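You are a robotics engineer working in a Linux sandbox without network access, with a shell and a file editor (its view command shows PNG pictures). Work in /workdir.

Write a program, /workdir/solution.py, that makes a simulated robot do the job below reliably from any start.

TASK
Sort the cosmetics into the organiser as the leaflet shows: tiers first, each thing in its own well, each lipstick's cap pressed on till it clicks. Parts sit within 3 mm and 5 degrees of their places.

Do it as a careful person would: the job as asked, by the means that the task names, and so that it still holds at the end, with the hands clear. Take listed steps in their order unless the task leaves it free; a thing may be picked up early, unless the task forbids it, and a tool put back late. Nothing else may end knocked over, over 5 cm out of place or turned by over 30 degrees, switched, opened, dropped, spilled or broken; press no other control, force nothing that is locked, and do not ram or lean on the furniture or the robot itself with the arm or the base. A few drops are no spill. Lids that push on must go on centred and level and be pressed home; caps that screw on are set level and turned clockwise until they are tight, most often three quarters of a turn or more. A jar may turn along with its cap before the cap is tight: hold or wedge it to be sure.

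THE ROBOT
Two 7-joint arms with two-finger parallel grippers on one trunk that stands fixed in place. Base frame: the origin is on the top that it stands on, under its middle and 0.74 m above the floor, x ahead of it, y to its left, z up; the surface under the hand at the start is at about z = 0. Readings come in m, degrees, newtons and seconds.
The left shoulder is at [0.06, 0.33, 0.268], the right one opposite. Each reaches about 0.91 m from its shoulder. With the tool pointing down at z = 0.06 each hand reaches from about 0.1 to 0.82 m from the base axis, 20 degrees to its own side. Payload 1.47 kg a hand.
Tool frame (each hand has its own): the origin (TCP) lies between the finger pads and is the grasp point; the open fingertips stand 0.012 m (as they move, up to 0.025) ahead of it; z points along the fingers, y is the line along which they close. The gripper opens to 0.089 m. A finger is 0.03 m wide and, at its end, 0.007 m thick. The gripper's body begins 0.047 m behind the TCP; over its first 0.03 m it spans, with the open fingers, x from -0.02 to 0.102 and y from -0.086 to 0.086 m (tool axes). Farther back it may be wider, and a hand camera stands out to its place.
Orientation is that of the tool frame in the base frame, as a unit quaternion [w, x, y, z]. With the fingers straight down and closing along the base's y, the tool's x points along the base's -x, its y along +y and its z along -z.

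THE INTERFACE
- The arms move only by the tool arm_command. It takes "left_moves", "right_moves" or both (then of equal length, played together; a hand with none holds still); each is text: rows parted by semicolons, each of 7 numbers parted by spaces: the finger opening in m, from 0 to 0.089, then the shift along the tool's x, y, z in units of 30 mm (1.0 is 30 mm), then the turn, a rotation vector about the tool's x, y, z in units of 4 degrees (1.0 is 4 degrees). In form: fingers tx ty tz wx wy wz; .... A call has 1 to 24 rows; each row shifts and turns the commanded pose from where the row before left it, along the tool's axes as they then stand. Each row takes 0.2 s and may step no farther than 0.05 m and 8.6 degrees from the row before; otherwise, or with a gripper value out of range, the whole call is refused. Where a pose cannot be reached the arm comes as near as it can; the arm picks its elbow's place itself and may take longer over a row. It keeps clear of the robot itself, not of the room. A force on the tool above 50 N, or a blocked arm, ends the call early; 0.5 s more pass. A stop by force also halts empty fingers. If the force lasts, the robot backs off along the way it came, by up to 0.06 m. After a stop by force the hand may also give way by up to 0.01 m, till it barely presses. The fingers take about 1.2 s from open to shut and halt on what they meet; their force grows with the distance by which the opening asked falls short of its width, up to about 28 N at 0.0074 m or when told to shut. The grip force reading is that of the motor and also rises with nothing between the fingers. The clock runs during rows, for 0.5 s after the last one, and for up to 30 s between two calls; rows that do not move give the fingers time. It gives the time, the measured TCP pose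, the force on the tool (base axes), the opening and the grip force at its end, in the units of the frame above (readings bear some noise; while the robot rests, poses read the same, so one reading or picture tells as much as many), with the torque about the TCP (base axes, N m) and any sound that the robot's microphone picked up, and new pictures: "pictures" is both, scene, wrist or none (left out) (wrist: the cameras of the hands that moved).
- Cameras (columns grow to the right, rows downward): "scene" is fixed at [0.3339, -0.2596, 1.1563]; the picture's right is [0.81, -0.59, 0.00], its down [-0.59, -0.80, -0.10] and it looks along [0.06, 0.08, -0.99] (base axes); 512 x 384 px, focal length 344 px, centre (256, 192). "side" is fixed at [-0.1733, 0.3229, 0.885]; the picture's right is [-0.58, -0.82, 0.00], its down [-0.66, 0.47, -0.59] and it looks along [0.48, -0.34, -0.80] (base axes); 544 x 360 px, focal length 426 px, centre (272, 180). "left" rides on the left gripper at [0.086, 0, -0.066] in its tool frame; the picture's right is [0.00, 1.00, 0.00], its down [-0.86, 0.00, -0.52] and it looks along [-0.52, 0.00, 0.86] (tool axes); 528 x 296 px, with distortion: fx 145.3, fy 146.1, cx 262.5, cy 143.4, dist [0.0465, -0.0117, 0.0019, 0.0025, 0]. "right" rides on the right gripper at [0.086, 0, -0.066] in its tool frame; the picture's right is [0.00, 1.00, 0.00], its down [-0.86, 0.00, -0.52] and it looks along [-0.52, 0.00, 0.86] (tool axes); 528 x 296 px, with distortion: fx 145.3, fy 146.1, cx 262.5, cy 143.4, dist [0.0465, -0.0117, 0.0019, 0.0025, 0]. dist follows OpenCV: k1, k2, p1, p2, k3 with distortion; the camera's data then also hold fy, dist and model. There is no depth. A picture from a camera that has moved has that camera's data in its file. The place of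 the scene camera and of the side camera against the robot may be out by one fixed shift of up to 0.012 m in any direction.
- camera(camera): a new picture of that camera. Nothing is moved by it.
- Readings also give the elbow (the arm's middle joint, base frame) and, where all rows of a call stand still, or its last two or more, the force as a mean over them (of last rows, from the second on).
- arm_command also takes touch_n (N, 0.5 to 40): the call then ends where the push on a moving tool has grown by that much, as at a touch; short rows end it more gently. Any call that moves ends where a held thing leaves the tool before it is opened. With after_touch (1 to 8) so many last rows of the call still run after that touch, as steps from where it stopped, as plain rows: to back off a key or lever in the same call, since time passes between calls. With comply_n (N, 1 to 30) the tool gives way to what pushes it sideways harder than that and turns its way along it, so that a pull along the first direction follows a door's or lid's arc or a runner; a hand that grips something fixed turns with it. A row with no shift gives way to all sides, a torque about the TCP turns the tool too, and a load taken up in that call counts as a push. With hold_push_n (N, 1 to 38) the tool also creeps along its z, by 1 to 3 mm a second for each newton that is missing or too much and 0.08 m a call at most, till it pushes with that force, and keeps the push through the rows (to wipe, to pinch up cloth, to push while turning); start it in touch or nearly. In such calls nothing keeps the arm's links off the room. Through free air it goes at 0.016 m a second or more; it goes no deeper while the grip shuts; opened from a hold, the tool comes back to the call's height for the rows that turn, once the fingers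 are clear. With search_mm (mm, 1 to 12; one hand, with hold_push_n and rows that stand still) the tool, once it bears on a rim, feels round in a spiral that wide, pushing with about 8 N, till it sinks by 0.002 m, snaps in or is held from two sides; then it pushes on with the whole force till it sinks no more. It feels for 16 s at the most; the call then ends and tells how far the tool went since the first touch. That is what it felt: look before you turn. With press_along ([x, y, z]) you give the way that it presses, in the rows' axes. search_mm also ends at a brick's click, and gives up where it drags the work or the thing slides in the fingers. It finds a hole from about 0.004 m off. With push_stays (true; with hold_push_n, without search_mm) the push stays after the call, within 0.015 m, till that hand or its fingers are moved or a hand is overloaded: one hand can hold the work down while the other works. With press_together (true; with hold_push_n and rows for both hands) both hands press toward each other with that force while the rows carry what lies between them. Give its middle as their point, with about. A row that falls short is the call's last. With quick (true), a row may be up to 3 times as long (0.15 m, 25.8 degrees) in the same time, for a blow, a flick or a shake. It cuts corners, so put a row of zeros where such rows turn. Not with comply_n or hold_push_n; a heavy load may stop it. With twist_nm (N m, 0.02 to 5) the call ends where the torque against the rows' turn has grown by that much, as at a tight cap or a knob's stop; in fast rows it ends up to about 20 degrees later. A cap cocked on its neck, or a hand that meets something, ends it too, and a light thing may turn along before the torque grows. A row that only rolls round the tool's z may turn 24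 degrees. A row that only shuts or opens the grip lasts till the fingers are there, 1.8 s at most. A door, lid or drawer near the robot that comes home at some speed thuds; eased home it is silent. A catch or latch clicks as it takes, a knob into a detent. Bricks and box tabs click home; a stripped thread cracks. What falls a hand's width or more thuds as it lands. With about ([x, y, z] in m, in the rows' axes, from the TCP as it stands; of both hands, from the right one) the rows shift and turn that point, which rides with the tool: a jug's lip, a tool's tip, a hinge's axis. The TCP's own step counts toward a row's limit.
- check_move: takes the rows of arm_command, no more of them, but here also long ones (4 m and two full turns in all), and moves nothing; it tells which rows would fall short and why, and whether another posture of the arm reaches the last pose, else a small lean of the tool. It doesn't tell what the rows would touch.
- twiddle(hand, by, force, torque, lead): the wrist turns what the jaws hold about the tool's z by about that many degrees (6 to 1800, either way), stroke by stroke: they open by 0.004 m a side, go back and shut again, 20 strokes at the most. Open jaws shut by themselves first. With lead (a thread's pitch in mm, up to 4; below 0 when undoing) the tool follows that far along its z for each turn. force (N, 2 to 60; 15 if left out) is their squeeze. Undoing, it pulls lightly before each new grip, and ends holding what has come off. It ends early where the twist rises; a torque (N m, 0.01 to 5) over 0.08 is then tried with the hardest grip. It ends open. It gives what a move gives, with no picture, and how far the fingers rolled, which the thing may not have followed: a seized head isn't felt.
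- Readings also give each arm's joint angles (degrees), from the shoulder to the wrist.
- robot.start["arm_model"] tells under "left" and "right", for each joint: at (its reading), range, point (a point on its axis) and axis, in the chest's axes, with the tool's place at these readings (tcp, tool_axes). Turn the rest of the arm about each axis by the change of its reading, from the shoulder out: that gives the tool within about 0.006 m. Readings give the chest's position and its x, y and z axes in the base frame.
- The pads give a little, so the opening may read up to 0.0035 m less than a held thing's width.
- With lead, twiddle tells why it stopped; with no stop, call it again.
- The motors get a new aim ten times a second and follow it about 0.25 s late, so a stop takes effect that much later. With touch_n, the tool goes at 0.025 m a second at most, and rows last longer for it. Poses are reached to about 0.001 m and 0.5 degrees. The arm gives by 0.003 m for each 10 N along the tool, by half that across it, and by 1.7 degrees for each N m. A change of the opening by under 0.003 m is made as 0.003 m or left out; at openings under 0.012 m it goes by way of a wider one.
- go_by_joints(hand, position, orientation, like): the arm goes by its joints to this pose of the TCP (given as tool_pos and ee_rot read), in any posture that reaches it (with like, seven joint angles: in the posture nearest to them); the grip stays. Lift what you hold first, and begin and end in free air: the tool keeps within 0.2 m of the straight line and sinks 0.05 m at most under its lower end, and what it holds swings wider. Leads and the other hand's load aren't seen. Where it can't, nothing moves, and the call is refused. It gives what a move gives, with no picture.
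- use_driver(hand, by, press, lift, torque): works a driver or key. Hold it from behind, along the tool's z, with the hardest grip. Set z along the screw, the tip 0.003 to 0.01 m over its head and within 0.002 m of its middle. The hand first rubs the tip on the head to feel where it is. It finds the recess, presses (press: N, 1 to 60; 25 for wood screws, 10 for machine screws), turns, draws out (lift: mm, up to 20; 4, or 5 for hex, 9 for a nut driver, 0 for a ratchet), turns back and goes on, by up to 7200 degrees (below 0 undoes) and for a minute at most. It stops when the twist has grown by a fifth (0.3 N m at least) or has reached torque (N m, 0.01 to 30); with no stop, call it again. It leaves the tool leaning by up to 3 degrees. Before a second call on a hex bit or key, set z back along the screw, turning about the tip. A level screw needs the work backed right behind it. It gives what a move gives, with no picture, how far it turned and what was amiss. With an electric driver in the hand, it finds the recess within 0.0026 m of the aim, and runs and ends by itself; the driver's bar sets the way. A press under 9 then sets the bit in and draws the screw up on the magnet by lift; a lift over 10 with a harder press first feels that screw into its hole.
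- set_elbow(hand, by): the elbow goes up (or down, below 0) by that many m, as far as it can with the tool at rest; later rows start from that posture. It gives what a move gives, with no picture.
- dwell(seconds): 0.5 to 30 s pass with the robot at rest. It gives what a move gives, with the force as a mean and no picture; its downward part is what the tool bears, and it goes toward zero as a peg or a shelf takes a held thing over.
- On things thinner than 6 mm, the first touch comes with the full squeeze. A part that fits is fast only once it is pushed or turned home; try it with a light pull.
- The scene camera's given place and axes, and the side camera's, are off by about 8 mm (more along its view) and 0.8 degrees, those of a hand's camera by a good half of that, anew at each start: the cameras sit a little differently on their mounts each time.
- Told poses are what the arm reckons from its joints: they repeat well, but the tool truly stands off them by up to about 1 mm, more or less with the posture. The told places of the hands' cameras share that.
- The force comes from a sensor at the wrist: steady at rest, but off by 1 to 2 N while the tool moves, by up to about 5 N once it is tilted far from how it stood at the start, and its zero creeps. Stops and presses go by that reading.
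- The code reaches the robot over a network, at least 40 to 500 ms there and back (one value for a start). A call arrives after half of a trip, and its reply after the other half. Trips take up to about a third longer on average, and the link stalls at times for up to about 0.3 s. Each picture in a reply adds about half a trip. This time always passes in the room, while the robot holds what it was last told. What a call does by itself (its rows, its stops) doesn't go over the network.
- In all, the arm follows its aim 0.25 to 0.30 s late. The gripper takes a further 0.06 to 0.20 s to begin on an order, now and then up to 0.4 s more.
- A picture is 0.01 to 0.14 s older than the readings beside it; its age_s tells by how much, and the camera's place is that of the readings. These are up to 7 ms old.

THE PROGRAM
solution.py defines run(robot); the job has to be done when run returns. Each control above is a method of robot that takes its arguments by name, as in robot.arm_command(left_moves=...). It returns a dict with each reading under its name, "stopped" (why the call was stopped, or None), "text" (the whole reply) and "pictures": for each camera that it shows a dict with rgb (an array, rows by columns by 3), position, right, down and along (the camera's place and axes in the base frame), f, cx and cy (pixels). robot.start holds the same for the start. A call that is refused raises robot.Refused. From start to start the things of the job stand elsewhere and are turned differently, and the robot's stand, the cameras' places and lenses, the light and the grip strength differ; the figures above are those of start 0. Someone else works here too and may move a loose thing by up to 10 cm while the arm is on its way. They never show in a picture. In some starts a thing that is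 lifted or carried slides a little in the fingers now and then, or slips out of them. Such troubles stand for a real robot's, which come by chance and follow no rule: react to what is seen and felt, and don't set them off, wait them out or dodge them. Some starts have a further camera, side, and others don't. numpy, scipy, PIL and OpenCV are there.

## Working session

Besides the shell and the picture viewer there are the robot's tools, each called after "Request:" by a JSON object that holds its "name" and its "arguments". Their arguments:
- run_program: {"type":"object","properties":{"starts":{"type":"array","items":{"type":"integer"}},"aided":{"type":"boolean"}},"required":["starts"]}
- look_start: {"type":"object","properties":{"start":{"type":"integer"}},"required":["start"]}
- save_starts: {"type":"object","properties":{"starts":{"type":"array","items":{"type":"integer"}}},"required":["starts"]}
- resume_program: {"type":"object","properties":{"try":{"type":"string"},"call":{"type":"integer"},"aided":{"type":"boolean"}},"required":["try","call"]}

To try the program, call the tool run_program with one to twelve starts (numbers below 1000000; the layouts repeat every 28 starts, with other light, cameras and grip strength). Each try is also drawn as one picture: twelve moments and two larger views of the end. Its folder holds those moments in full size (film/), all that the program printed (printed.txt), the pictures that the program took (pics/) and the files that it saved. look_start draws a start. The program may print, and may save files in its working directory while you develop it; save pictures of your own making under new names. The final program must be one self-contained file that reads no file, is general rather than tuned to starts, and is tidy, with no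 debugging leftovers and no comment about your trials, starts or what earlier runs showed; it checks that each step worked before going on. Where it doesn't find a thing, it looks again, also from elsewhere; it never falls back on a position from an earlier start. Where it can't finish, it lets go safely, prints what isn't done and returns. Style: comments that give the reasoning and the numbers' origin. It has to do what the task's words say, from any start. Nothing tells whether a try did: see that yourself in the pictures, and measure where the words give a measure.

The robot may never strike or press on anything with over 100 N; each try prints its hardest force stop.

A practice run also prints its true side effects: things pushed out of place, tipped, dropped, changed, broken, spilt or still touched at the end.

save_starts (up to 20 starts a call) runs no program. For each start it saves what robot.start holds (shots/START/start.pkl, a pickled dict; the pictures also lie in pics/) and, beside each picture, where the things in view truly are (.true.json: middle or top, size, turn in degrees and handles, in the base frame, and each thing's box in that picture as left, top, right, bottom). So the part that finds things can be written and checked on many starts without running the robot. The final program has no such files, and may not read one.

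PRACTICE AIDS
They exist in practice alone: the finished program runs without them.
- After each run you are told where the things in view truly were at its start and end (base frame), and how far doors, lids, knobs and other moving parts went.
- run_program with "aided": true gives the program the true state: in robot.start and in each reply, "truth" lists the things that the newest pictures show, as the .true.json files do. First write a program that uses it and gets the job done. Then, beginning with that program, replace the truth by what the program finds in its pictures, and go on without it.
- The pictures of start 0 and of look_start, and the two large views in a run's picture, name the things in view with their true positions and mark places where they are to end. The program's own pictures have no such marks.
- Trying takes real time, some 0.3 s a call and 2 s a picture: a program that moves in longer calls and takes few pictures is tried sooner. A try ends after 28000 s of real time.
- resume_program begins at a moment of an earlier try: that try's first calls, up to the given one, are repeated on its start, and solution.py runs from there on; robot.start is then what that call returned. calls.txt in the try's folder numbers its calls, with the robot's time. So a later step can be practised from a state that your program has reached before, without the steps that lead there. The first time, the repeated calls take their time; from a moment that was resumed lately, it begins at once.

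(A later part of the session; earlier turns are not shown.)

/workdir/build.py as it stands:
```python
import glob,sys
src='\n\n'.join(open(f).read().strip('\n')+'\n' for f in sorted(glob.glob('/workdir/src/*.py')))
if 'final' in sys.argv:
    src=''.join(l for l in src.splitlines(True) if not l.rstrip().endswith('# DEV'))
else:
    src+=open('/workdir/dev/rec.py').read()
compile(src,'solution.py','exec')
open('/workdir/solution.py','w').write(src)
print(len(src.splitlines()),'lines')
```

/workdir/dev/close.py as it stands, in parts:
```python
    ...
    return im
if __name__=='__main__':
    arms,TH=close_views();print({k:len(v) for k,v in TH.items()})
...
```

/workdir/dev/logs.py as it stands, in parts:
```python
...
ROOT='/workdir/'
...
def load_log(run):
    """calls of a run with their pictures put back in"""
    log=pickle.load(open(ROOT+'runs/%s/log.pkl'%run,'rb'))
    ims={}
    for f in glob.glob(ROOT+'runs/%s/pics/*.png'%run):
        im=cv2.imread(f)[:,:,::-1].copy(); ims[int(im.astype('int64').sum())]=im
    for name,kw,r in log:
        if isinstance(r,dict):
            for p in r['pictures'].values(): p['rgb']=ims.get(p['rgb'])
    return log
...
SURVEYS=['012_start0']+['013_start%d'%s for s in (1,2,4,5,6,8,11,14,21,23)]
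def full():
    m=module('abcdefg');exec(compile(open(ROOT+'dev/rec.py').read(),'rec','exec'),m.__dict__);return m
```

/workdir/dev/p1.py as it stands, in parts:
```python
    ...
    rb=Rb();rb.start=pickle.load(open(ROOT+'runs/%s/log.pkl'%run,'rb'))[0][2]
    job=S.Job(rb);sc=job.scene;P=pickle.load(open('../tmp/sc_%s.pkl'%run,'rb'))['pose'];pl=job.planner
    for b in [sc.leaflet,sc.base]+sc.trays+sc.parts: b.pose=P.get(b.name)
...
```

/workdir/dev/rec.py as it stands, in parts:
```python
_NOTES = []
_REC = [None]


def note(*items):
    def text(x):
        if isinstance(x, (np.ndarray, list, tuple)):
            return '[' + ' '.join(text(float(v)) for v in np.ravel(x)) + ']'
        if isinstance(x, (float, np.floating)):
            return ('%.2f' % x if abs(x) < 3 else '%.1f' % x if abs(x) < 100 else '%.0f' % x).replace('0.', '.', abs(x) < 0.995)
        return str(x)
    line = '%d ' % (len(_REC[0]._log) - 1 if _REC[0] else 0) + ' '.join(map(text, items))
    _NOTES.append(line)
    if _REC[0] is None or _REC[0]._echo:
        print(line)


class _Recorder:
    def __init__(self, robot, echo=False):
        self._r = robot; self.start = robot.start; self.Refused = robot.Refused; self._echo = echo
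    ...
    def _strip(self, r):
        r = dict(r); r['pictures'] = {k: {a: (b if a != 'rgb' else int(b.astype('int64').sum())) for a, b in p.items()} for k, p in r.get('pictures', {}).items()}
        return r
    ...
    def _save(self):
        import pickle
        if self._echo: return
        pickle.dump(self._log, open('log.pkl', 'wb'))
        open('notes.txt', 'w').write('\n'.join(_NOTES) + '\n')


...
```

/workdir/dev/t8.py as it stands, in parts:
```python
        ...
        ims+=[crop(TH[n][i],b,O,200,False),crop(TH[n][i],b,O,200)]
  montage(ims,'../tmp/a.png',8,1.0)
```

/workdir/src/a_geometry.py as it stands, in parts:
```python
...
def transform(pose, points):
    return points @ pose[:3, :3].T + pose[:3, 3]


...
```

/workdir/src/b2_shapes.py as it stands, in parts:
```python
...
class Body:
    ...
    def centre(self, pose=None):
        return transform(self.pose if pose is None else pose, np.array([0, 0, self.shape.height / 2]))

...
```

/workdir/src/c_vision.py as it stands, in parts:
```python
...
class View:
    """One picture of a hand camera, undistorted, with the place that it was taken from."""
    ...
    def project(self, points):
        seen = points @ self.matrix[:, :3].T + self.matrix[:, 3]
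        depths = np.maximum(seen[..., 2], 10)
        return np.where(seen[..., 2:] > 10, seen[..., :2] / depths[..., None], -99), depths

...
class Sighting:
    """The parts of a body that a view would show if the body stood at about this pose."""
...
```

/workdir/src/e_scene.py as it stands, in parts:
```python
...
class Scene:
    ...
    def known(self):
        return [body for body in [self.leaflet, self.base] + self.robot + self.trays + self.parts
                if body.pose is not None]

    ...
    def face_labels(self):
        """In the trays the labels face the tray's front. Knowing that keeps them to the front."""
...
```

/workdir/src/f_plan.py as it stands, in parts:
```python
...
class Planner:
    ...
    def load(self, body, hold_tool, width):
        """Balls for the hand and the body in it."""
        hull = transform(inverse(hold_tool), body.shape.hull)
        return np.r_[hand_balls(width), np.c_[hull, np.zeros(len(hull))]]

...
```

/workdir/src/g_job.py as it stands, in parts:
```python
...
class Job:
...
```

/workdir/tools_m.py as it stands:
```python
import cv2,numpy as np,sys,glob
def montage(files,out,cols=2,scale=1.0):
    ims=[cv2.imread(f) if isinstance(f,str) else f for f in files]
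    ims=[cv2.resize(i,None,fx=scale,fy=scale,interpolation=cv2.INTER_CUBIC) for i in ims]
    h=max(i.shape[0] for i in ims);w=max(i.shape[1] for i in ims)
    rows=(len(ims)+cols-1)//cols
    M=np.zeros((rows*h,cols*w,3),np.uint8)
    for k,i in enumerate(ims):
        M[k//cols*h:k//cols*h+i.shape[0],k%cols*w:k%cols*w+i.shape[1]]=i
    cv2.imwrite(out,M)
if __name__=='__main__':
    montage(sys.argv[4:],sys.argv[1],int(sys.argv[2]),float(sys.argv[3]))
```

```bash
cd /workdir && sed -i "s/'.', abs(x) < 0.995)/'.', int(abs(x) < 0.995))/" dev/rec.py && python3 build.py && cat > dev/p2.py <<'EOF'
from logs import *
S=full()
class Rb: pass
def setup(run):
    rb=Rb();rb.start=pickle.load(open(ROOT+'runs/%s/log.pkl'%run,'rb'))[0][2]
    job=S.Job(rb);sc=job.scene;P=pickle.load(open('../tmp/sc_%s.pkl'%run,'rb'))['pose']
    for b in [sc.leaflet,sc.base]+sc.trays+sc.parts: b.pose=P.get(b.name)
    sc.face_labels();return job,sc,job.planner
def draw(sc,W=430):
    im=np.full((W*9//16,W,3),255,np.uint8);k=W/1500
    px=lambda p:np.c_[(650-p[:,1])*k,(800-p[:,0])*k].astype(np.int32)
    for b in sc.known():
        h=S.transform(b.pose,b.shape.hull);h=h[h[:,2]>-5]
        c=(0,0,255) if b in sc.caps else (0,120,0) if b in sc.tiers else (200,0,0) if b is sc.base else (0,0,0)
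        cv2.polylines(im,[cv2.convexHull(px(h))],True,c,1)
    return im
if __name__=='__main__':
    ims=[]
    for run in SURVEYS:
        job,sc,pl=setup(run);im=draw(sc);cv2.putText(im,run[9:],(3,15),0,.5,(0,0,0));ims.append(im)
    montage(ims,'../tmp/a.png',3)
EOF
cd dev && python3 p2.py
```

```text
1769 lines
```

View /workdir/tmp/a.png

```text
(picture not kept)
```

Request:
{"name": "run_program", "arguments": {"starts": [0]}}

```text
start 0: the program crashed; ended at 1962 s after 961 calls; force stops 0; side effects: org cap purple is still touched; picture: runs/015_start0/film.png
truly, at the start (base frame, m): low tier middle [0.333, -0.354, 0.013], turned 3.0 degrees; lipstick middle [0.255, 0.254, 0.038], turned -75.0 degrees; lipstick middle [0.193, 0.238, 0.038], turned -75.0 degrees; lipstick middle [0.225, 0.114, 0.038], turned -75.0 degrees; glitter pot middle [0.209, 0.176, 0.022], turned -75.0 degrees; hair wax pot middle [0.241, 0.052, 0.023], turned -75.0 degrees; middle tier middle [0.351, -0.451, 0.02], turned -12.0 degrees; cologne bottle middle [0.287, 0.13, 0.039], turned -75.0 degrees; primer bottle middle [0.271, 0.192, 0.045], turned -75.0 degrees; foundation bottle middle [0.5, 0.239, 0.047], turned -87.0 degrees; cleansing milk bottle middle [0.507, 0.111, 0.046], turned -87.0 degrees; high tier middle [0.425, -0.587, 0.028], turned 163.0 degrees; hand cream tube middle [0.568, 0.179, 0.053], turned -87.0 degrees; aloe gel bottle middle [0.571, 0.115, 0.06], turned -87.0 degrees; mascara middle [0.504, 0.175, 0.052], turned -87.0 degrees; blusher brush middle [0.51, 0.047, 0.055], turned -87.0 degrees
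truly, at the end (base frame, m): low tier middle [0.277, -0.16, 0.023], turned -90.0 degrees; lipstick middle [0.255, 0.254, 0.038], turned -75.0 degrees; lipstick middle [0.193, 0.238, 0.038], turned -75.0 degrees; lipstick middle [0.225, 0.114, 0.038], turned -75.0 degrees; glitter pot middle [0.209, 0.176, 0.022], turned -75.0 degrees; hair wax pot middle [0.241, 0.052, 0.023], turned -75.0 degrees; middle tier middle [0.328, -0.16, 0.03], turned -90.0 degrees; cologne bottle middle [0.287, 0.13, 0.039], turned -75.0 degrees; primer bottle middle [0.271, 0.192, 0.045], turned -75.0 degrees; foundation bottle middle [0.5, 0.239, 0.047], turned -87.0 degrees; cleansing milk bottle middle [0.507, 0.111, 0.046], turned -87.0 degrees; high tier middle [0.35, -0.43, 0.028], turned -120.0 degrees; hand cream tube middle [0.568, 0.179, 0.053], turned -87.0 degrees; aloe gel bottle middle [0.571, 0.115, 0.06], turned -87.0 degrees; mascara middle [0.504, 0.175, 0.052], turned -87.0 degrees; blusher brush middle [0.51, 0.047, 0.055], turned -87.0 degrees
no room to put the purple cap down
there is no room to put the purple cap down
there is no room to put the purple cap down
there is no room to put the purple cap down
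there is no room to put the purple cap down
there is no room to put the purple cap down
there is no room to put the purple cap down
there is no room to put the purple cap down
there is no room to put the purple cap down
there is no room to put the purple cap down
there is no room to put the purple cap down
there is no room to put the purple cap down
there is no room to put the purple cap down
there is no room to put the purple cap down
there is no room to put the purple cap down
there is no room to put the purple cap down
there is no room to put the purple cap down
there is no room to put the purple cap down
there is no room to put the purple cap down
there is no room to put the purple cap down
there is no room to put the purple cap down
there is no room to put the purple cap down
there is no room to put the purple cap down
there is no room to put the purple cap down
there is no room to put the purple cap down
there is no room to put the purple cap down
there is no room to put the purple cap down
there is no room to put the purple cap down
there is no room to put the purple cap down
there is no room to put the purple cap down
there is no room to put the purple cap down
there is no room to put the purple cap down
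there is no room to put the purple cap down
there is no room to put the purple cap down
there is no room to put the purple cap down
there is no room to put the purple cap down
there is no room to put the purple cap down
there is no room to put the purple cap down
there is no room to put the purple cap down
there is no room to put the purple cap down
there is no room to put the purple cap down
there is no room to put the purple cap down
Traceback (most recent call last):
  File "solution.py", line 1767, in run
    _run(rec)
    ~~~~^^^^^
  File "solution.py", line 1714, in run
    job.finish()
    ~~~~~~~~~~^^
  File "solution.py", line 1704, in finish
    self.clear_hand()
    ~~~~~~~~~~~~~~~^^
  File "solution.py", line 1635, in clear_hand
    raise Trouble("there is no room to put the %s down" % body.name)
<run_path>.Trouble: there is no room to put the purple cap down
```

```bash
cd /workdir && ls runs/015_start0 | head; grep -v -e ' travel ' -e 'no room to put' runs/015_start0/notes.txt | cut -c1-150 | head -130
```

```text
calls.txt
film
film.png
log.pkl
notes.txt
pics
printed.txt
solution.py
2 BY JOINTS [-26.5 -29.1 -42.6 124 -19.5 78.6 18.5] [-79.3 -19.9 -.00 125 -.00 74.9 .66]
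17 BY JOINTS [19.0 -64.9 -35.9 154 -31.9 86.7 -86.0] [-30.9 -50.7 .01 156 -.00 74.4 -121]
22 BY JOINTS [-29.7 -56.7 65.1 146 51.4 74.8 61.9] [43.8 -21.8 .00 150 -.01 51.5 104]
33 BY JOINTS [-13.0 -36.7 -50.8 124 -27.7 82.3 26.2] [-79.3 -19.9 .00 125 -.01 74.9 .70]
41 BY JOINTS [-37.8 -22.6 44.6 132 17.4 65.3 87.2] [11.9 -15.6 -.01 133 -.00 62.8 102]
53 BY JOINTS [15.8 -63.3 -34.2 154 -29.9 85.2 -88.0] [-31.0 -50.7 -.00 156 -.00 74.4 -121]
60 BY JOINTS [-11.0 -35.9 52.6 149 32.4 59.3 77.8] [43.8 -21.8 -.00 150 .00 51.4 104]
69 mount right [.58 6.7 .06] [.04 .07 .22]
69 mount left [-3.5 3.8 6.4] [-.21 .05 -.04]
69 found low tier 1.58 [333 -355 .00] 1.00
69 found middle tier 1.56 [351 -450 .00] 1.00
69 found high tier 1.26 [425 -587 .00] 1.00
69 found wax 1.49 [241 51.7 3.0] 1.00
69 found milk 1.44 [508 111 4.0] 1.00
69 found primer 1.33 [270 191 3.0] 1.00
69 found blusher 1.30 [512 47.4 4.0] 1.00
69 found glitter 1.25 [208 175 3.0] 1.00
69 found mascara 1.10 [504 175 4.0] 1.00
69 found aloe 1.06 [572 115 4.0] 1.00
69 found foundation 1.05 [501 240 4.0] 1.00
69 found pink lipstick 1.04 [192 237 3.0] 1.00
69 found purple lipstick .99 [225 113 3.0] 1.00
69 found tube .98 [567 179 4.0] 1.00
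69 found kabuki .90 [303 67.0 3.0] 1.00
69 found red lipstick .88 [254 254 3.0] 1.00
69 found cologne .80 [287 129 3.0] 1.00
69 mount right [.93 6.1 -.17] [-.07 .00 .19]
69 mount left [-3.1 3.3 6.5] [-.32 -.01 .10]
69 found red cap 1.11 [514 -288 10.5] .00
69 found purple cap 1.08 [530 -189 10.5] .00
70 PLAN home low tier right 2.45 37.3 -180 -.00
73 confirm low tier 1.40 [.40 .06 .00] .07
73  nb middle tier 1.34 6502
73  nb high tier 1.44 6922
77 confirm low tier 1.46 [-.07 -.18 .00] .05
81 width low tier 46.0 46.0
82 confirm low tier 1.46 [.17 -.26 .00] .09
82 grip [.05 .13 -.09] [-.01 .34 .12]
85 inhand [1.41 1.41] [-.00 -.00 .00 .00 .00 .00] [.09 -.02 -.06 -.00 -.01 -.05]
85 confirm base 1.78 [.03 .24 -.00] .11
89 inhand [1.34 1.34] [.00 .00 .00 -.00 .00 .00] [.03 -.02 -.01 .01 .02 -.00]
89 confirm base 1.50 [-.18 -.06 .00] .11
93 insert low tier [.01 .05 11.3] [-.50 .10 -1.00]
94 SEARCH [-.75 -1.84 .08] stopped in row 6 (right hand): it sank and bears again, or is held from two sides; the commanded pose is now the measured o
97 confirm low tier 1.58 [-.69 -1.50 .00] .16
99 PLAN home middle tier right .94 52.3 -180 .00
101 confirm middle tier 1.17 [.19 -.11 .00] .03
101  nb high tier 1.07 6501
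105 confirm middle tier 1.23 [.21 .06 .00] .04
109 width middle tier 46.0 46.0
110 confirm middle tier 1.24 [-.14 -.24 .00] .02
110 grip [.13 .14 .31] [.10 -.13 .02]
113 inhand [1.45 1.47] [.41 .00 .00 .00 .00 -.00] [.15 -.03 -.25 -.01 .02 .03]
113 confirm base 1.60 [.05 -.05 .00] .16
117 inhand [1.48 1.48] [-.00 .00 .00 .00 -.00 -.00] [.06 .02 -.06 -.01 .01 -.03]
117 confirm base 1.55 [.24 .31 .00] .05
121 insert middle tier [-.32 .75 6.2] [-.10 .10 -2.30]
122 SEARCH [-.39 -2.01 .02] stopped in row 6 (right hand): it sank and bears again, or is held from two sides; the commanded pose is now the measured 
125 confirm middle tier 1.53 [-.01 -1.33 -.00] .20
127 PLAN home high tier right .15 67.3 .00 -.00
129 confirm high tier .92 [.69 -.16 .00] .10
132 confirm high tier .99 [-.38 -.32 .00] .03
136 width high tier 46.0 46.0
137 confirm high tier 1.00 [.35 .21 .00] .07
137 grip [.49 -.09 -.79] [-.45 .07 -.01]
140 inhand [1.51 1.52] [.41 -.00 .00 -.00 -.00 .00] [.21 .03 .03 .01 -.13 .04]
140 confirm base .00
140 LOST the base isn't where it was
143 inhand [1.59 1.61] [.41 -.00 .00 -.00 -.00 -.00] [-.03 -.01 -.06 .01 .01 .06]
147 down high tier [.27 .33 .13]
149 PLAN home high tier right .70 67.3 .00 -.00
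151 confirm high tier 1.51 [.38 .68 .00] .14
154 confirm high tier 1.57 [.23 -.42 .00] .05
158 width high tier 46.0 46.0
159 confirm high tier 1.57 [-.09 .13 .00] .11
159 grip [-.01 .03 .31] [-.08 .24 -.08]
162 inhand [1.51 1.51] [-.41 .00 .00 -.00 -.00 -.00] [.08 .02 -.06 .00 -.13 .02]
162 confirm base .00
162 LOST the base isn't where it was
165 inhand [1.30 1.34] [.33 .00 .00 -.00 .83 -.00] [-.04 .01 -.23 .00 .06 -.08]
169 down high tier [.02 -.05 .30]
171 PLAN home high tier right .15 67.3 .00 -.00
173 confirm high tier 1.23 [.35 .02 .00] .11
176 confirm high tier 1.23 [-.11 -.03 .00] .06
180 width high tier 46.0 46.0
181 confirm high tier 1.26 [.04 .23 .00] .01
181 grip [-.42 .18 .01] [.34 -.23 .05]
184 inhand [1.51 1.53] [-.41 .00 .83 -.00 -.00 -.00] [.09 .01 -.04 .00 -.12 -.08]
184 confirm base .00
184 LOST the base isn't where it was
188 inhand [.94 1.01] [.50 .00 -.00 -.00 .83 .00] [.02 .02 -.11 -.00 -.03 .09]
192 down high tier [.52 -.32 .16]
194 PLAN home high tier right .70 67.3 -180 -.00
196 confirm high tier 1.29 [1.03 -.42 .00] .20
199 confirm high tier 1.29 [.03 .03 .00] .02
203 width high tier 46.0 46.0
204 confirm high tier 1.33 [-.14 .48 -.00] .07
204 grip [-.44 -.01 -.49] [-.17 .19 .05]
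207 inhand [1.54 1.54] [.00 .00 .00 -.00 -.00 -.00] [.23 .04 .03 -.01 -.16 .01]
207 confirm base 1.37 [-.73 -.05 .00] .30
211 inhand [1.58 1.61] [-.41 -.00 .00 .00 .00 .00] [-.02 .05 -.11 -.01 .06 .02]
211 confirm base .00
211 LOST the base isn't where it was
214 inhand [1.54 1.55] [-.41 .00 .83 -.00 .00 -.00] [-.15 -.09 -.01 .03 -.05 -.03]
218 down high tier [-.06 .31 .28]
220 PLAN home high tier right .15 67.3 -180 -.00
222 confirm high tier 1.46 [.09 .57 .00] .25
225 confirm high tier 1.47 [-.00 -.48 .00] .04
229 width high tier 46.0 46.0
230 confirm high tier 1.47 [-.85 -.34 .00] .07
230 grip [-.83 .06 .62] [.08 .31 .04]
233 inhand [1.49 1.50] [.41 .00 -.00 -.00 .83 .00] [.30 .10 -.03 -.01 -.12 -.01]
233 confirm base .00
233 LOST the base isn't where it was
236 inhand [1.30 1.30] [-.00 .00 -.00 -.00 .00 .00] [.04 -.01 -.30 .00 .08 -.02]
240 down high tier [.10 .16 .23]
242 PLAN home high tier right .15 67.3 -180 -.00
244 confirm high tier 1.29 [.06 .41 .00] .10
247 confirm high tier 1.20 [-.29 -.01 .00] .03
251 width high tier 46.0 46.0
252 confirm high tier 1.17 [.34 -.03 .00] .10
252 grip [.43 .13 -.19] [.20 .30 -.10]
255 inhand [1.50 1.51] [.00 -.00 .83 .00 -.00 -.00] [.27 .03 .06 -.02 -.21 .08]
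255 confirm base 1.36 [-.33 -2.17 .00] .08
259 inhand [1.58 1.58] [-.00 -.00 .00 -.00 .00 -.00] [.05 .03 -.03 -.00 .13 -.05]
259 confirm base .00
259 LOST the base isn't where it was
262 inhand [.84 .84] [.00 .00 .00 .00 -.00 .00] [-.12 -.00 -.04 .00 -.08 -.03]
266 down high tier [-.45 -.04 .31]
268 PLAN home high tier right .15 67.3 .00 -.00
```

View /workdir/runs/015_start0/film.png

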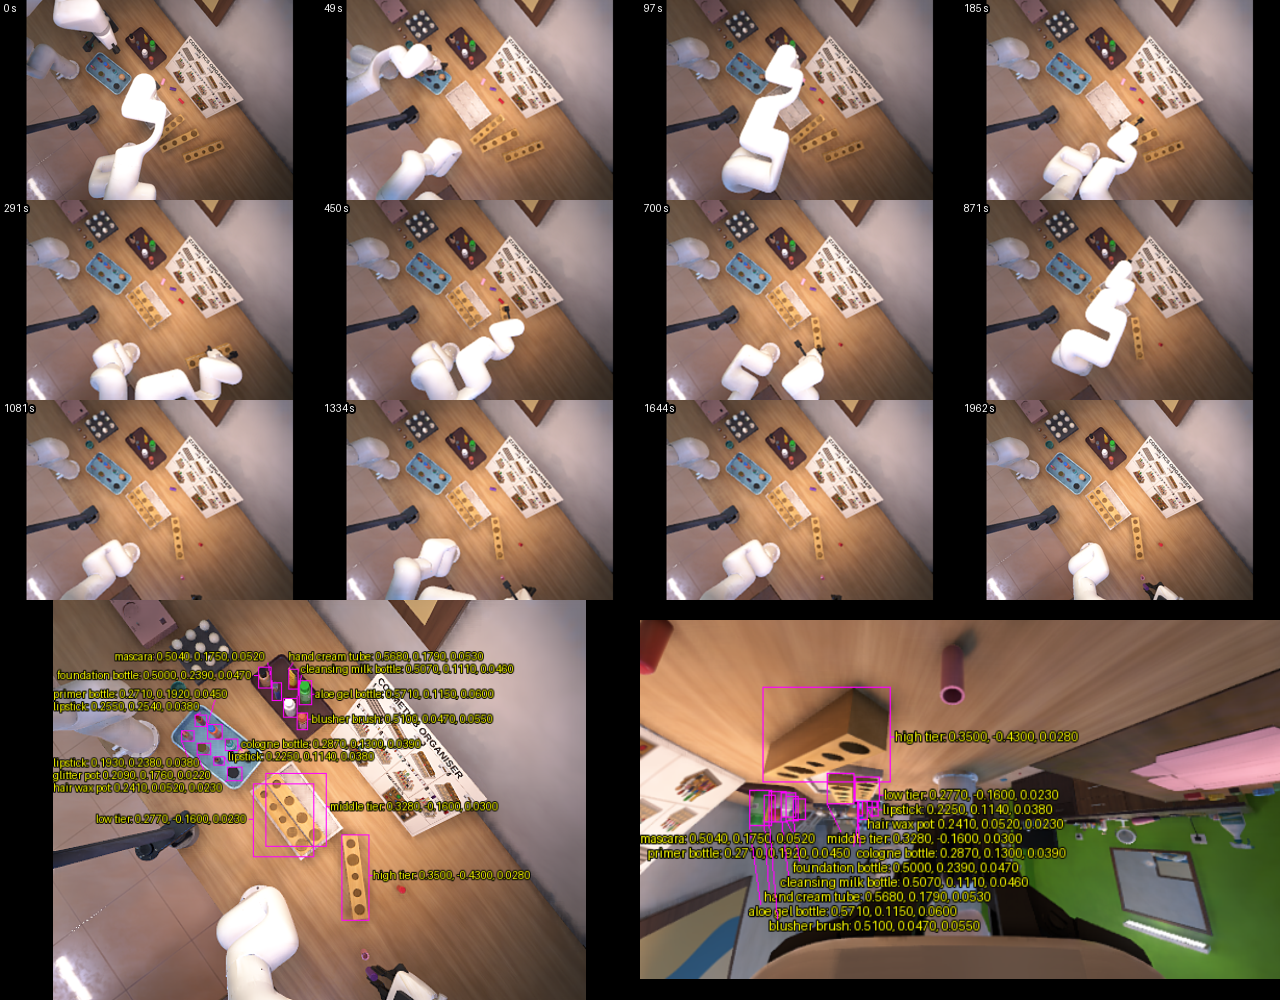

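```bash
cd /workdir && grep -v -e ' travel ' -e 'no room to put' -e 'high tier' -e 'base' runs/015_start0/notes.txt | cut -c1-130 | awk '$1>290' | head -90; grep ' travel ' runs/015_start0/notes.txt | cut -c1-110 | head -30
```

```text
295 confirm red cap 1.04 [.43 .05 .00] 1.37
299 confirm red cap .99 [-.61 -2.43 .00] .81
299 MOUTH red cap -1.51 -.15
299 PLAN over red cap right [440 -550 .00] 1.00
303 BY JOINTS [-80.4 -69.3 95.6 119 16.3 62.9 88.9] [33.1 18.2 -2.39 116 -48.8 80.3 138]
307 confirm red cap 1.03 [.46 3.4 .00] 1.19
311 confirm red cap .92 [-.67 -.14 .00] 1.70
315 width red cap 20.4 20.9
316 confirm red cap .78 [1.38 -.03 .00] 3.9
316 grip [.38 .75 .75] [2.96 -.05 -1.95]
319 inhand [.46 .51] [-.41 -.00 .00 .00 2.64 -.00] [.06 .03 .29 -.01 .03 .00]
323 down red cap [-.15 .07 3.7]
326 confirm red cap .89 [-.89 -1.43 .00] .00
343 BY JOINTS [23.0 -67.3 -37.5 154 -34.3 88.8 -82.9] [-31.0 -50.7 -.00 156 -.00 74.4 -121]
350 BY JOINTS [-11.0 -35.0 52.1 148 31.8 59.2 78.2] [43.8 -21.8 -.00 150 .00 51.4 104]
361 BY JOINTS [-13.5 -36.1 -50.5 124 -27.3 82.1 25.8] [-79.3 -19.9 -.00 125 -.00 74.9 .66]
367 BY JOINTS [-43.2 -24.8 49.2 132 20.2 66.2 84.9] [11.9 -15.5 .00 133 -.01 62.8 102]
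379 BY JOINTS [16.0 -63.1 -34.2 154 -30.2 85.0 -88.1] [-30.9 -50.7 .01 156 -.00 74.4 -121]
384 BY JOINTS [-30.2 -56.8 64.7 146 51.3 75.4 62.1] [43.8 -21.8 .00 150 -.01 51.5 104]
393 stock tube 1.21
393 stock aloe 1.57
393 stock mascara 1.13
393 stock blusher 1.28
393 stock kabuki .92
393 stock cologne .93
393 stock primer 1.37
393 stock foundation 1.04
393 stock milk 1.54
393 stock red lipstick .94
393 stock pink lipstick 1.10
393 stock purple lipstick 1.01
393 stock glitter 1.37
393 stock wax 1.58
393 stock red cap 1.09
393 stock purple cap 1.08
393 found pink cap 1.06 [476 -108 10.5] .00
396 confirm pink cap .85 [-1.26 -.41 .00] 1.70
398 BY JOINTS [84.0 50.4 -62.4 83.0 45.3 73.9 47.1] [42.4 32.5 -.00 85.7 -.00 61.7 71.9]
403 confirm pink cap .76 [1.49 -.32 .00] 3.7
403 MOUTH pink cap -1.11 -.71
403 PLAN over pink cap right [530 -619 10.5] .00
407 BY JOINTS [-26.2 -29.3 -42.6 124 -19.9 78.5 18.9] [-79.3 -19.9 .00 125 -.01 74.9 .70]
411 BY JOINTS [-18.8 12.5 49.5 118 -11.6 54.3 3.4] [28.2 8.3 -.00 119 .00 52.9 -5.1]
415 confirm pink cap .87 [.07 .94 .00] 1.98
415  nb purple cap 1.02 498
419 confirm pink cap .60 [-2.81 -2.48 .00] .44
423 width pink cap 20.4 20.9
424 confirm pink cap .65 [1.13 -1.99 .00] 2.24
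424 grip [-1.03 1.06 .62] [.11 .03 -2.50]
428 inhand [.24 .38] [.50 -.00 3.0 -.00 -5.0 .00] [.17 -.02 1.73 .00 -5.1 .00]
432 down pink cap [.31 .04 -.75]
435 confirm pink cap .99 [1.31 -3.6 .00] 1.49
441 confirm pink cap .86 [.82 -.36 .00] 1.11
446 confirm pink cap .87 [-.94 .12 .00] 2.03
446 MOUTH pink cap -.11 -1.20
446 PLAN over pink cap right [230 -640 .00] 1.00
449 BY JOINTS [42.9 39.6 -69.7 123 -34.8 28.4 105] [-14.5 17.6 -3.7 119 -73.4 53.5 125]
453 confirm pink cap .70 [.02 .59 .00] 1.63
457 confirm pink cap .69 [-.61 .29 .00] .03
461 width pink cap 20.4 20.9
462 confirm pink cap .51 [-2.40 .89 .00] 3.4
462 grip [-.65 .85 -.03] [-2.86 -.01 1.87]
465 inhand [.23 .31] [.68 -.00 -3.2 -.00 4.2 -.00] [-.02 -.13 -.25 .01 .19 .01]
469 down pink cap [-.15 .43 5.2]
472 confirm pink cap .43
472 LOST the pink cap isn't where it was
488 BY JOINTS [-63.7 -18.8 42.2 130 14.0 64.4 60.7] [-17.6 -13.5 -.01 131 -.00 62.7 72.4]
504 BY JOINTS [9.8 -36.8 -57.4 133 -31.9 72.1 -121] [-58.0 -17.7 -.00 135 .00 63.0 -148]
509 BY JOINTS [-29.2 -55.6 64.4 146 50.5 74.5 62.4] [43.8 -21.8 -.00 150 .00 51.4 104]
520 BY JOINTS [-13.9 -36.4 -50.1 124 -27.5 82.0 26.1] [-79.3 -19.9 -.00 125 -.00 74.9 .66]
526 BY JOINTS [-42.5 -24.5 48.8 132 19.8 65.9 85.5] [11.9 -15.5 .00 133 -.01 62.8 102]
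537 BY JOINTS [16.3 -63.2 -34.2 154 -30.3 84.8 -87.9] [-30.9 -50.7 .01 156 -.00 74.4 -121]
542 BY JOINTS [-29.9 -57.3 64.8 146 51.7 75.6 61.4] [43.8 -21.8 .00 150 -.01 51.5 104]
551 stock tube 1.19
551 stock aloe 1.57
551 stock mascara 1.12
551 stock blusher 1.28
551 stock kabuki .93
551 stock cologne .95
551 stock primer 1.37
551 stock foundation 1.03
551 stock milk 1.52
551 stock red lipstick .93
551 stock pink lipstick 1.09
551 stock purple lipstick 1.01
551 stock glitter 1.37
551 stock wax 1.58
551 stock red cap 1.07
551 stock purple cap 1.09
551 TROUBLE the pink cap isn't to be seen
2 travel right [130 -700 300] -260 room 99.0 1 gap 1.63 .27 dq 52.8 
7 travel left [440 450 230] -90.0 room 99.0 1 gap 1.03 .16 dq 18.7 
9 travel left [440 250 230] -90.0 room 99.0 1 gap 1.50 .36 dq .60 
11 travel left [440 50.0 230] -90.0 room 99.0 1 gap 1.21 .23 dq 15.4 
13 travel left [260 50.0 230] 90.0 room 99.0 1 gap .75 .20 dq 6.2 
15 travel left [260 250 230] 90.0 room 75.0 1 gap .85 .41 dq 14.6 
17 travel left [260 450 230] 90.0 room 75.2 1 gap 1.12 .27 dq 49.9 
22 travel left [300 100 160] -120 room 96.2 1 gap 1.34 .38 dq 73.5 
28 travel left [330 150 160] -30.0 room 99.0 1 gap .50 .37 dq 15.5 
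30 travel left [400 120 160] 60.0 room 99.0 1 gap .22 .25 dq 43.5 
33 travel left [130 700 300] -100 room 99.0 1 gap .50 .43 dq 66.3 
37 travel right [440 -650 230] 90.0 room 99.0 1 gap 1.08 .16 dq 16.3 
39 travel right [440 -450 230] 90.0 room 99.0 1 gap .51 .16 dq 31.1 
41 travel right [440 -250 230] 90.0 room 99.0 1 gap .70 .14 dq 49.7 
46 travel right [440 -50.0 230] 90.0 room 99.0 1 gap 1.00 .23 dq 17.6 
49 travel right [260 -50.0 230] -90.0 room 99.0 1 gap .99 .36 dq 11.2 
51 travel right [260 -250 230] -90.0 room 74.7 1 gap 1.06 .23 dq 11.2 
53 travel right [260 -450 230] -90.0 room 74.4 1 gap 1.34 .41 dq 46.8 
58 travel right [260 -650 230] -90.0 room 99.0 1 gap .88 .30 dq 30.3 
60 travel right [300 -100 160] -240 room 99.0 1 gap 1.63 .25 dq 54.8 
66 travel right [330 -150 160] 30.0 room 99.0 1 gap .95 .20 dq 14.8 
68 travel right [400 -120 160] -60.0 room 99.0 1 gap .73 .28 dq 44.0 
72 travel right [333 -354 156] -177 room 99.0 1 gap 1.11 .50 dq 31.8 
84 travel right [278 -160 171] -270 room 83.8 1 gap .82 .50 dq 11.8 
100 travel right [351 -451 156] -192 room 93.8 1 gap .77 .12 dq 37.4 
112 travel right [328 -159 187] 89.8 room 98.7 1 gap 1.69 .80 dq 11.3 
128 travel right [425 -587 156] -197 room 78.8 1 gap 1.03 .18 dq 31.0 
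139 travel right [379 -160 201] -90.1 room 45.7 1 gap 1.15 .20 dq 4.9 
142 travel right [350 -431 201] -90.0 room 83.6 1 gap 1.30 .43 dq 32.6 
150 travel right [350 -430 156] -90.0 room 80.4 1 gap .68 .65 dq 32.5 
```

```bash
cd /workdir && python3 - <<'EOF'
p='dev/rec.py';s=open(p).read()
s=s.replace("_REC = [None]\n","_REC = [None]\n_JOB = []\n_STATES = {}\n_init = Job.__init__\n\n\ndef _new_init(self, robot):\n    _init(self, robot); _JOB[:] = [self]\n\n\nJob.__init__ = _new_init\n")
s=s.replace("    _NOTES.append(line)\n","""    _NOTES.append(line)
    if _REC[0] and _JOB:
        j = _JOB[0]
        _STATES[len(_REC[0]._log) - 1] = dict(
            pose={b.name: b.pose for b in j.scene.known()}, done=[b.name for b in j.scene.parts if b.done],
            arms={a.side: (a.mount, a.tint, a.held and a.held.name, a.grip) for a in j.arms})
""")
s=s.replace("        if self._echo: return\n","        pickle.dump(_STATES, open('states.pkl', 'wb'))\n        if self._echo: return\n")
open(p,'w').write(s)
EOF
cat > dev/replay.py <<'EOF'
from logs import *
class End(BaseException): pass
class Replay:
    class Refused(Exception): pass
    def __init__(s,log,upto): s.log,s.k,s.start,s.upto=log,0,log[0][2],upto
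    def __getattr__(s,name):
        def call(**kw):
            s.k+=1
            if s.k>=min(len(s.log),s.upto): raise End
            n,k,r=s.log[s.k]
            if n!=name: print('diverged at',s.k,n,name);raise End
            if isinstance(r,str): raise s.Refused(r)
            return r
        return call
if __name__=='__main__':
    S=full();run=sys.argv[1];os.chdir(ROOT+'runs/'+run)
    try: S.run(Replay(load_log(run),int(sys.argv[2])),True)
    except End: pass
EOF
cat > dev/st.py <<'EOF'
from logs import *
S=full()
class Rb: pass
class Run:
    def __init__(s,run):
        s.log=load_log(run);s.states=pickle.load(open(ROOT+'runs/%s/states.pkl'%run,'rb'));s.name=run
    def job(s,k):
        rb=Rb();rb.start=s.log[0][2];job=S.Job(rb);sc=job.scene
        st=s.states[min([j for j in s.states if j>=k] or [max(s.states)])]
        sc.by={b.name:b for b in [sc.leaflet,sc.base]+sc.trays+sc.parts}
        for n,b in sc.by.items(): b.pose=st['pose'].get(n);b.done=n in st['done']
        for a in job.arms:
            a.mount,a.tint,h,a.grip=st['arms'][a.side];a.doubt=3;a.held=sc.by.get(h);a.reply=s.log[k][2]
        return job
    def view(s,k,job=None):
        job=job or s.job(k);r=s.log[k][2]
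        a=[a for a in job.arms if a.side in r['pictures']][0];a.reply=r
        return S.View(a),job
    def looks(s): return [k for k,(n,kw,r) in enumerate(s.log) if k and isinstance(r,dict) and r['pictures']]
def bright(v,gain=None):
    im=(v.rgb+8.)*v.arm.tint
    return np.clip(im*(gain or 1.25)-8,0,255).astype(np.uint8)[:,:,::-1]
def crop(v,b,others=(),size=150,dots=True,r=None,gain=None):
    c=v.project(b.centre()[None]);u=c[0][0];r=r or max(12,1.35*b.shape.reach*v.lens[0,0]/c[1][0]);sc=size/2/r
    M=np.array([[sc,0,size/2-u[0]*sc],[0,sc,size/2-u[1]*sc]])
    im=cv2.warpAffine(bright(v,gain),M,(size,size),flags=cv2.INTER_CUBIC)
    if dots:
        s=S.Sighting(v,b,b.pose,others)
        for q in v.project(S.transform(b.pose,s.points))[0]@M[:,:2].T+M[:,2]: cv2.circle(im,(int(q[0]*16),int(q[1]*16)),14,(0,255,0),-1,cv2.LINE_AA,4)
    return im
def whole(v,bodies,others,sc=2,gain=None):
    im=cv2.resize(bright(v,gain),None,fx=sc,fy=sc,interpolation=cv2.INTER_CUBIC)
    for b in bodies:
        if b.pose is None: continue
        s=S.Sighting(v,b,b.pose,others)
        for u in (v.project(S.transform(b.pose,s.points))[0]+.5)*sc-.5:
            cv2.circle(im,(int(u[0]*16),int(u[1]*16)),12,(0,255,0),-1,cv2.LINE_AA,4)
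    return im
def label(im,t):
    im=np.ascontiguousarray(im);cv2.putText(im,str(t),(2,12),0,.42,(255,255,0),1,cv2.LINE_AA);return im
EOF
cd dev && export OMP_NUM_THREADS=1 && time python3 replay.py 015_start0 476 | tail -3
cat > q1.py <<'EOF'
from st import *
R=Run('015_start0');ims=[]
for n,ks in (('red cap',(295,299,307,311,316,319,326)),('pink cap',(396,403,415,419,424,428,435,441,446,453,457,462,465,472))):
    for k in ks:
        v,job=R.view(k);b=job.scene.by[n]
        if b.pose is None: b.pose=R.states[469]['pose'][n]
        ims.append(label(crop(v,b,job.scene.known(),180),k))
montage(ims,'../tmp/a.png',7)
EOF
python3 q1.py
```

```text
the pink cap isn't where it was
472 LOST the pink cap isn't where it was
475 travel right [336 -640 164] -180 room 99.0 1 gap .63 .28 dq 9.8 
real	0m56.095s
user	0m54.429s
sys	0m1.711s
```

View /workdir/tmp/a.png

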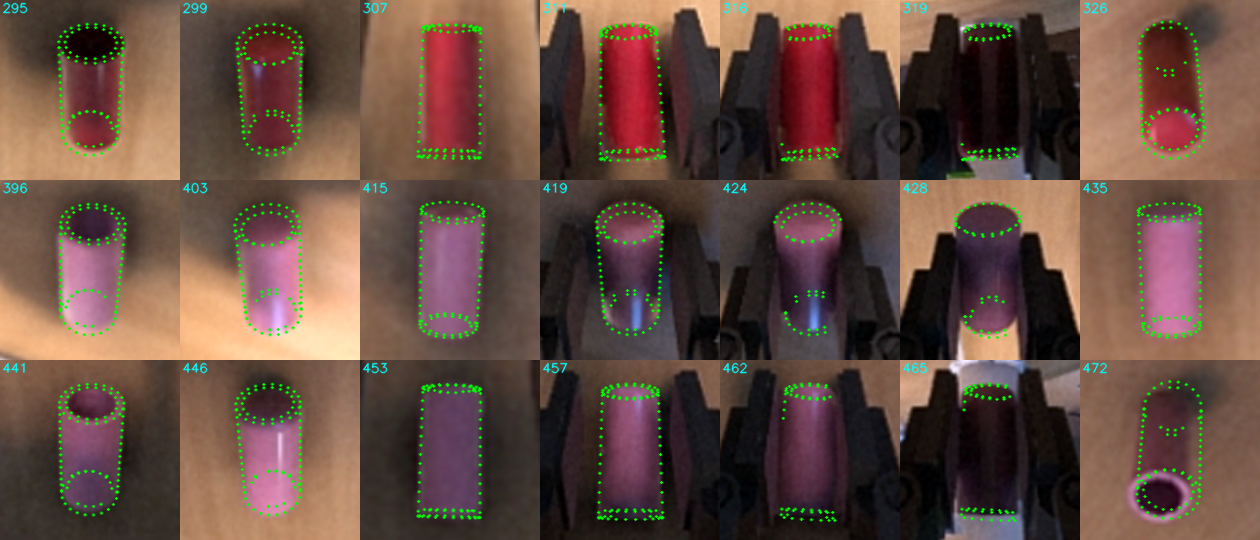

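```bash
cd /workdir/dev && export OMP_NUM_THREADS=1 && cat > q2.py <<'EOF'
from st import *
R=Run('015_start0');ims=[]
def pr(k,s='right'):
    n,kw,r=R.log[k];rows=kw.get(s+'_moves','').split(';')
    print(k,n,len(rows),{a:b for a,b in kw.items() if 'moves' not in a},np.array(r[s+'_tool_pos'])*1000,r[s+'_ft_force'],r[s+'_ft_torque'],(r['stopped'] or '')[:150])
for k in list(range(319,325))+list(range(465,471))+list(range(89,97)): pr(k)
el=np.array([r['right_elbow']+r['right_joint angles'] for n,kw,r in R.log if isinstance(r,dict)]);print(el.min(0),el.max(0));print(R.log[0][2]['arm_model']['right']['range'])
for k in (85,89,97,117):
    v,job=R.view(k);sc=job.scene
    ims.append(label(whole(v,[sc.base]+sc.tiers[:2],sc.known(),2.4,1.0)[:520,60:-60],k))
montage(ims[1:],'../tmp/a.png',1)
EOF
python3 q2.py
```

```text
319 arm_command 1 {'pictures': 'wrist'} [ 456.9 -559.6  162.5] [0.0, -0.2, 0.3] [0.01, 0.0, -0.03] 
320 arm_command 1 {} [ 457.7 -558.9  162.7] [-0.2, 0.2, 0.2] [-0.04, -0.04, 0.0] 
321 arm_command 24 {'touch_n': 5.0} [ 456.4 -559.8   69.8] [-0.4, 0.1, 0.1] [-0.02, -0.05, -0.01] 
322 arm_command 9 {'touch_n': 5.0} [ 457.4 -558.5   34.2] [0.0, 0.3, 0.2] [-0.03, -0.01, 0.0] 
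323 arm_command 11 {'touch_n': 5.0} [ 457.2 -558.9   30.4] [-0.7, 0.1, 1.1] [0.02, -0.04, -0.02] stopped in row 6 (right hand): the force on the tool changed by as much as was asked; the commanded pose now lies on the row's line, as far along as t
324 arm_command 3 {} [ 457.2 -559.    30.4] [-0.1, -0.1, 0.7] [-0.01, -0.05, -0.01] 
465 arm_command 1 {'pictures': 'wrist'} [ 240.9 -655.1  162.3] [0.1, -0.3, 0.7] [-0.01, 0.0, -0.01] 
466 arm_command 1 {} [ 240.6 -657.5  162.2] [0.2, 0.1, 0.7] [-0.08, 0.0, 0.02] 
467 arm_command 24 {'touch_n': 5.0} [ 240.7 -656.2   68.9] [0.0, -0.1, 0.4] [-0.03, -0.01, -0.01] 
468 arm_command 9 {'touch_n': 5.0} [ 240.2 -656.3   33.2] [-0.2, -0.1, 0.5] [-0.02, -0.05, -0.02] 
469 arm_command 11 {'touch_n': 5.0} [ 240.3 -656.3   30.2] [0.0, 0.2, 0.9] [-0.02, 0.0, 0.0] stopped in row 5 (right hand): the force on the tool changed by as much as was asked; the commanded pose now lies on the row's line, as far along as t
470 arm_command 3 {} [ 240.3 -656.3   30.2] [0.1, 0.0, 0.7] [-0.04, 0.0, 0.0] 
89 arm_command 1 {'pictures': 'wrist'} [ 277.8 -158.8   67.1] [-0.2, 0.1, -1.1] [-0.02, -0.02, -0.01] 
90 arm_command 2 {'touch_n': 5.0} [ 278.  -159.3   63.8] [-0.2, -0.2, -1.4] [0.03, -0.02, -0.01] 
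91 arm_command 1 {'touch_n': 5.0} [ 277.7 -159.2   62.3] [-0.2, 0.2, -1.2] [-0.03, -0.02, 0.0] 
92 arm_command 1 {'touch_n': 5.0} [ 277.5 -159.2   62.7] [-0.3, 0.2, -1.0] [-0.03, -0.04, -0.02] 
93 arm_command 14 {'touch_n': 5.0} [ 277.3 -159.4   58.4] [-0.5, 0.1, -1.0] [-0.02, -0.07, 0.0] stopped in row 6 (right hand): the force on the tool changed by as much as was asked; the commanded pose now lies on the row's line, as far along as t
94 arm_command 6 {'hold_push_n': 8, 'search_mm': 5} [ 276.7 -160.4   47.2] [-0.1, 0.4, 1.1] [-0.01, -0.02, 0.02] stopped in row 6 (right hand): it sank and bears again, or is held from two sides; the commanded pose is now the measured one
95 arm_command 3 {} [ 276.7 -160.4   47.1] [0.0, 0.0, 0.3] [0.01, 0.0, 0.0] 
96 arm_command 10 {} [ 276.2 -160.2  155.8] [0.2, 0.0, 0.3] [0.01, 0.03, -0.01] 
[  -0.16   -0.55    0.37 -118.2   -69.3   -77.9    84.7  -164.7   -55.2  -152.2 ] [  0.29  -0.05   0.57  84.6   44.3   95.6  168.    50.7  105.1  166.6 ]
[[-175.0, 175.0], [-116.0, 118.0], [-175.0, 175.0], [-3.0, 181.0], [-175.0, 175.0], [-95.0, 178.0], [-175.0, 175.0]]
```

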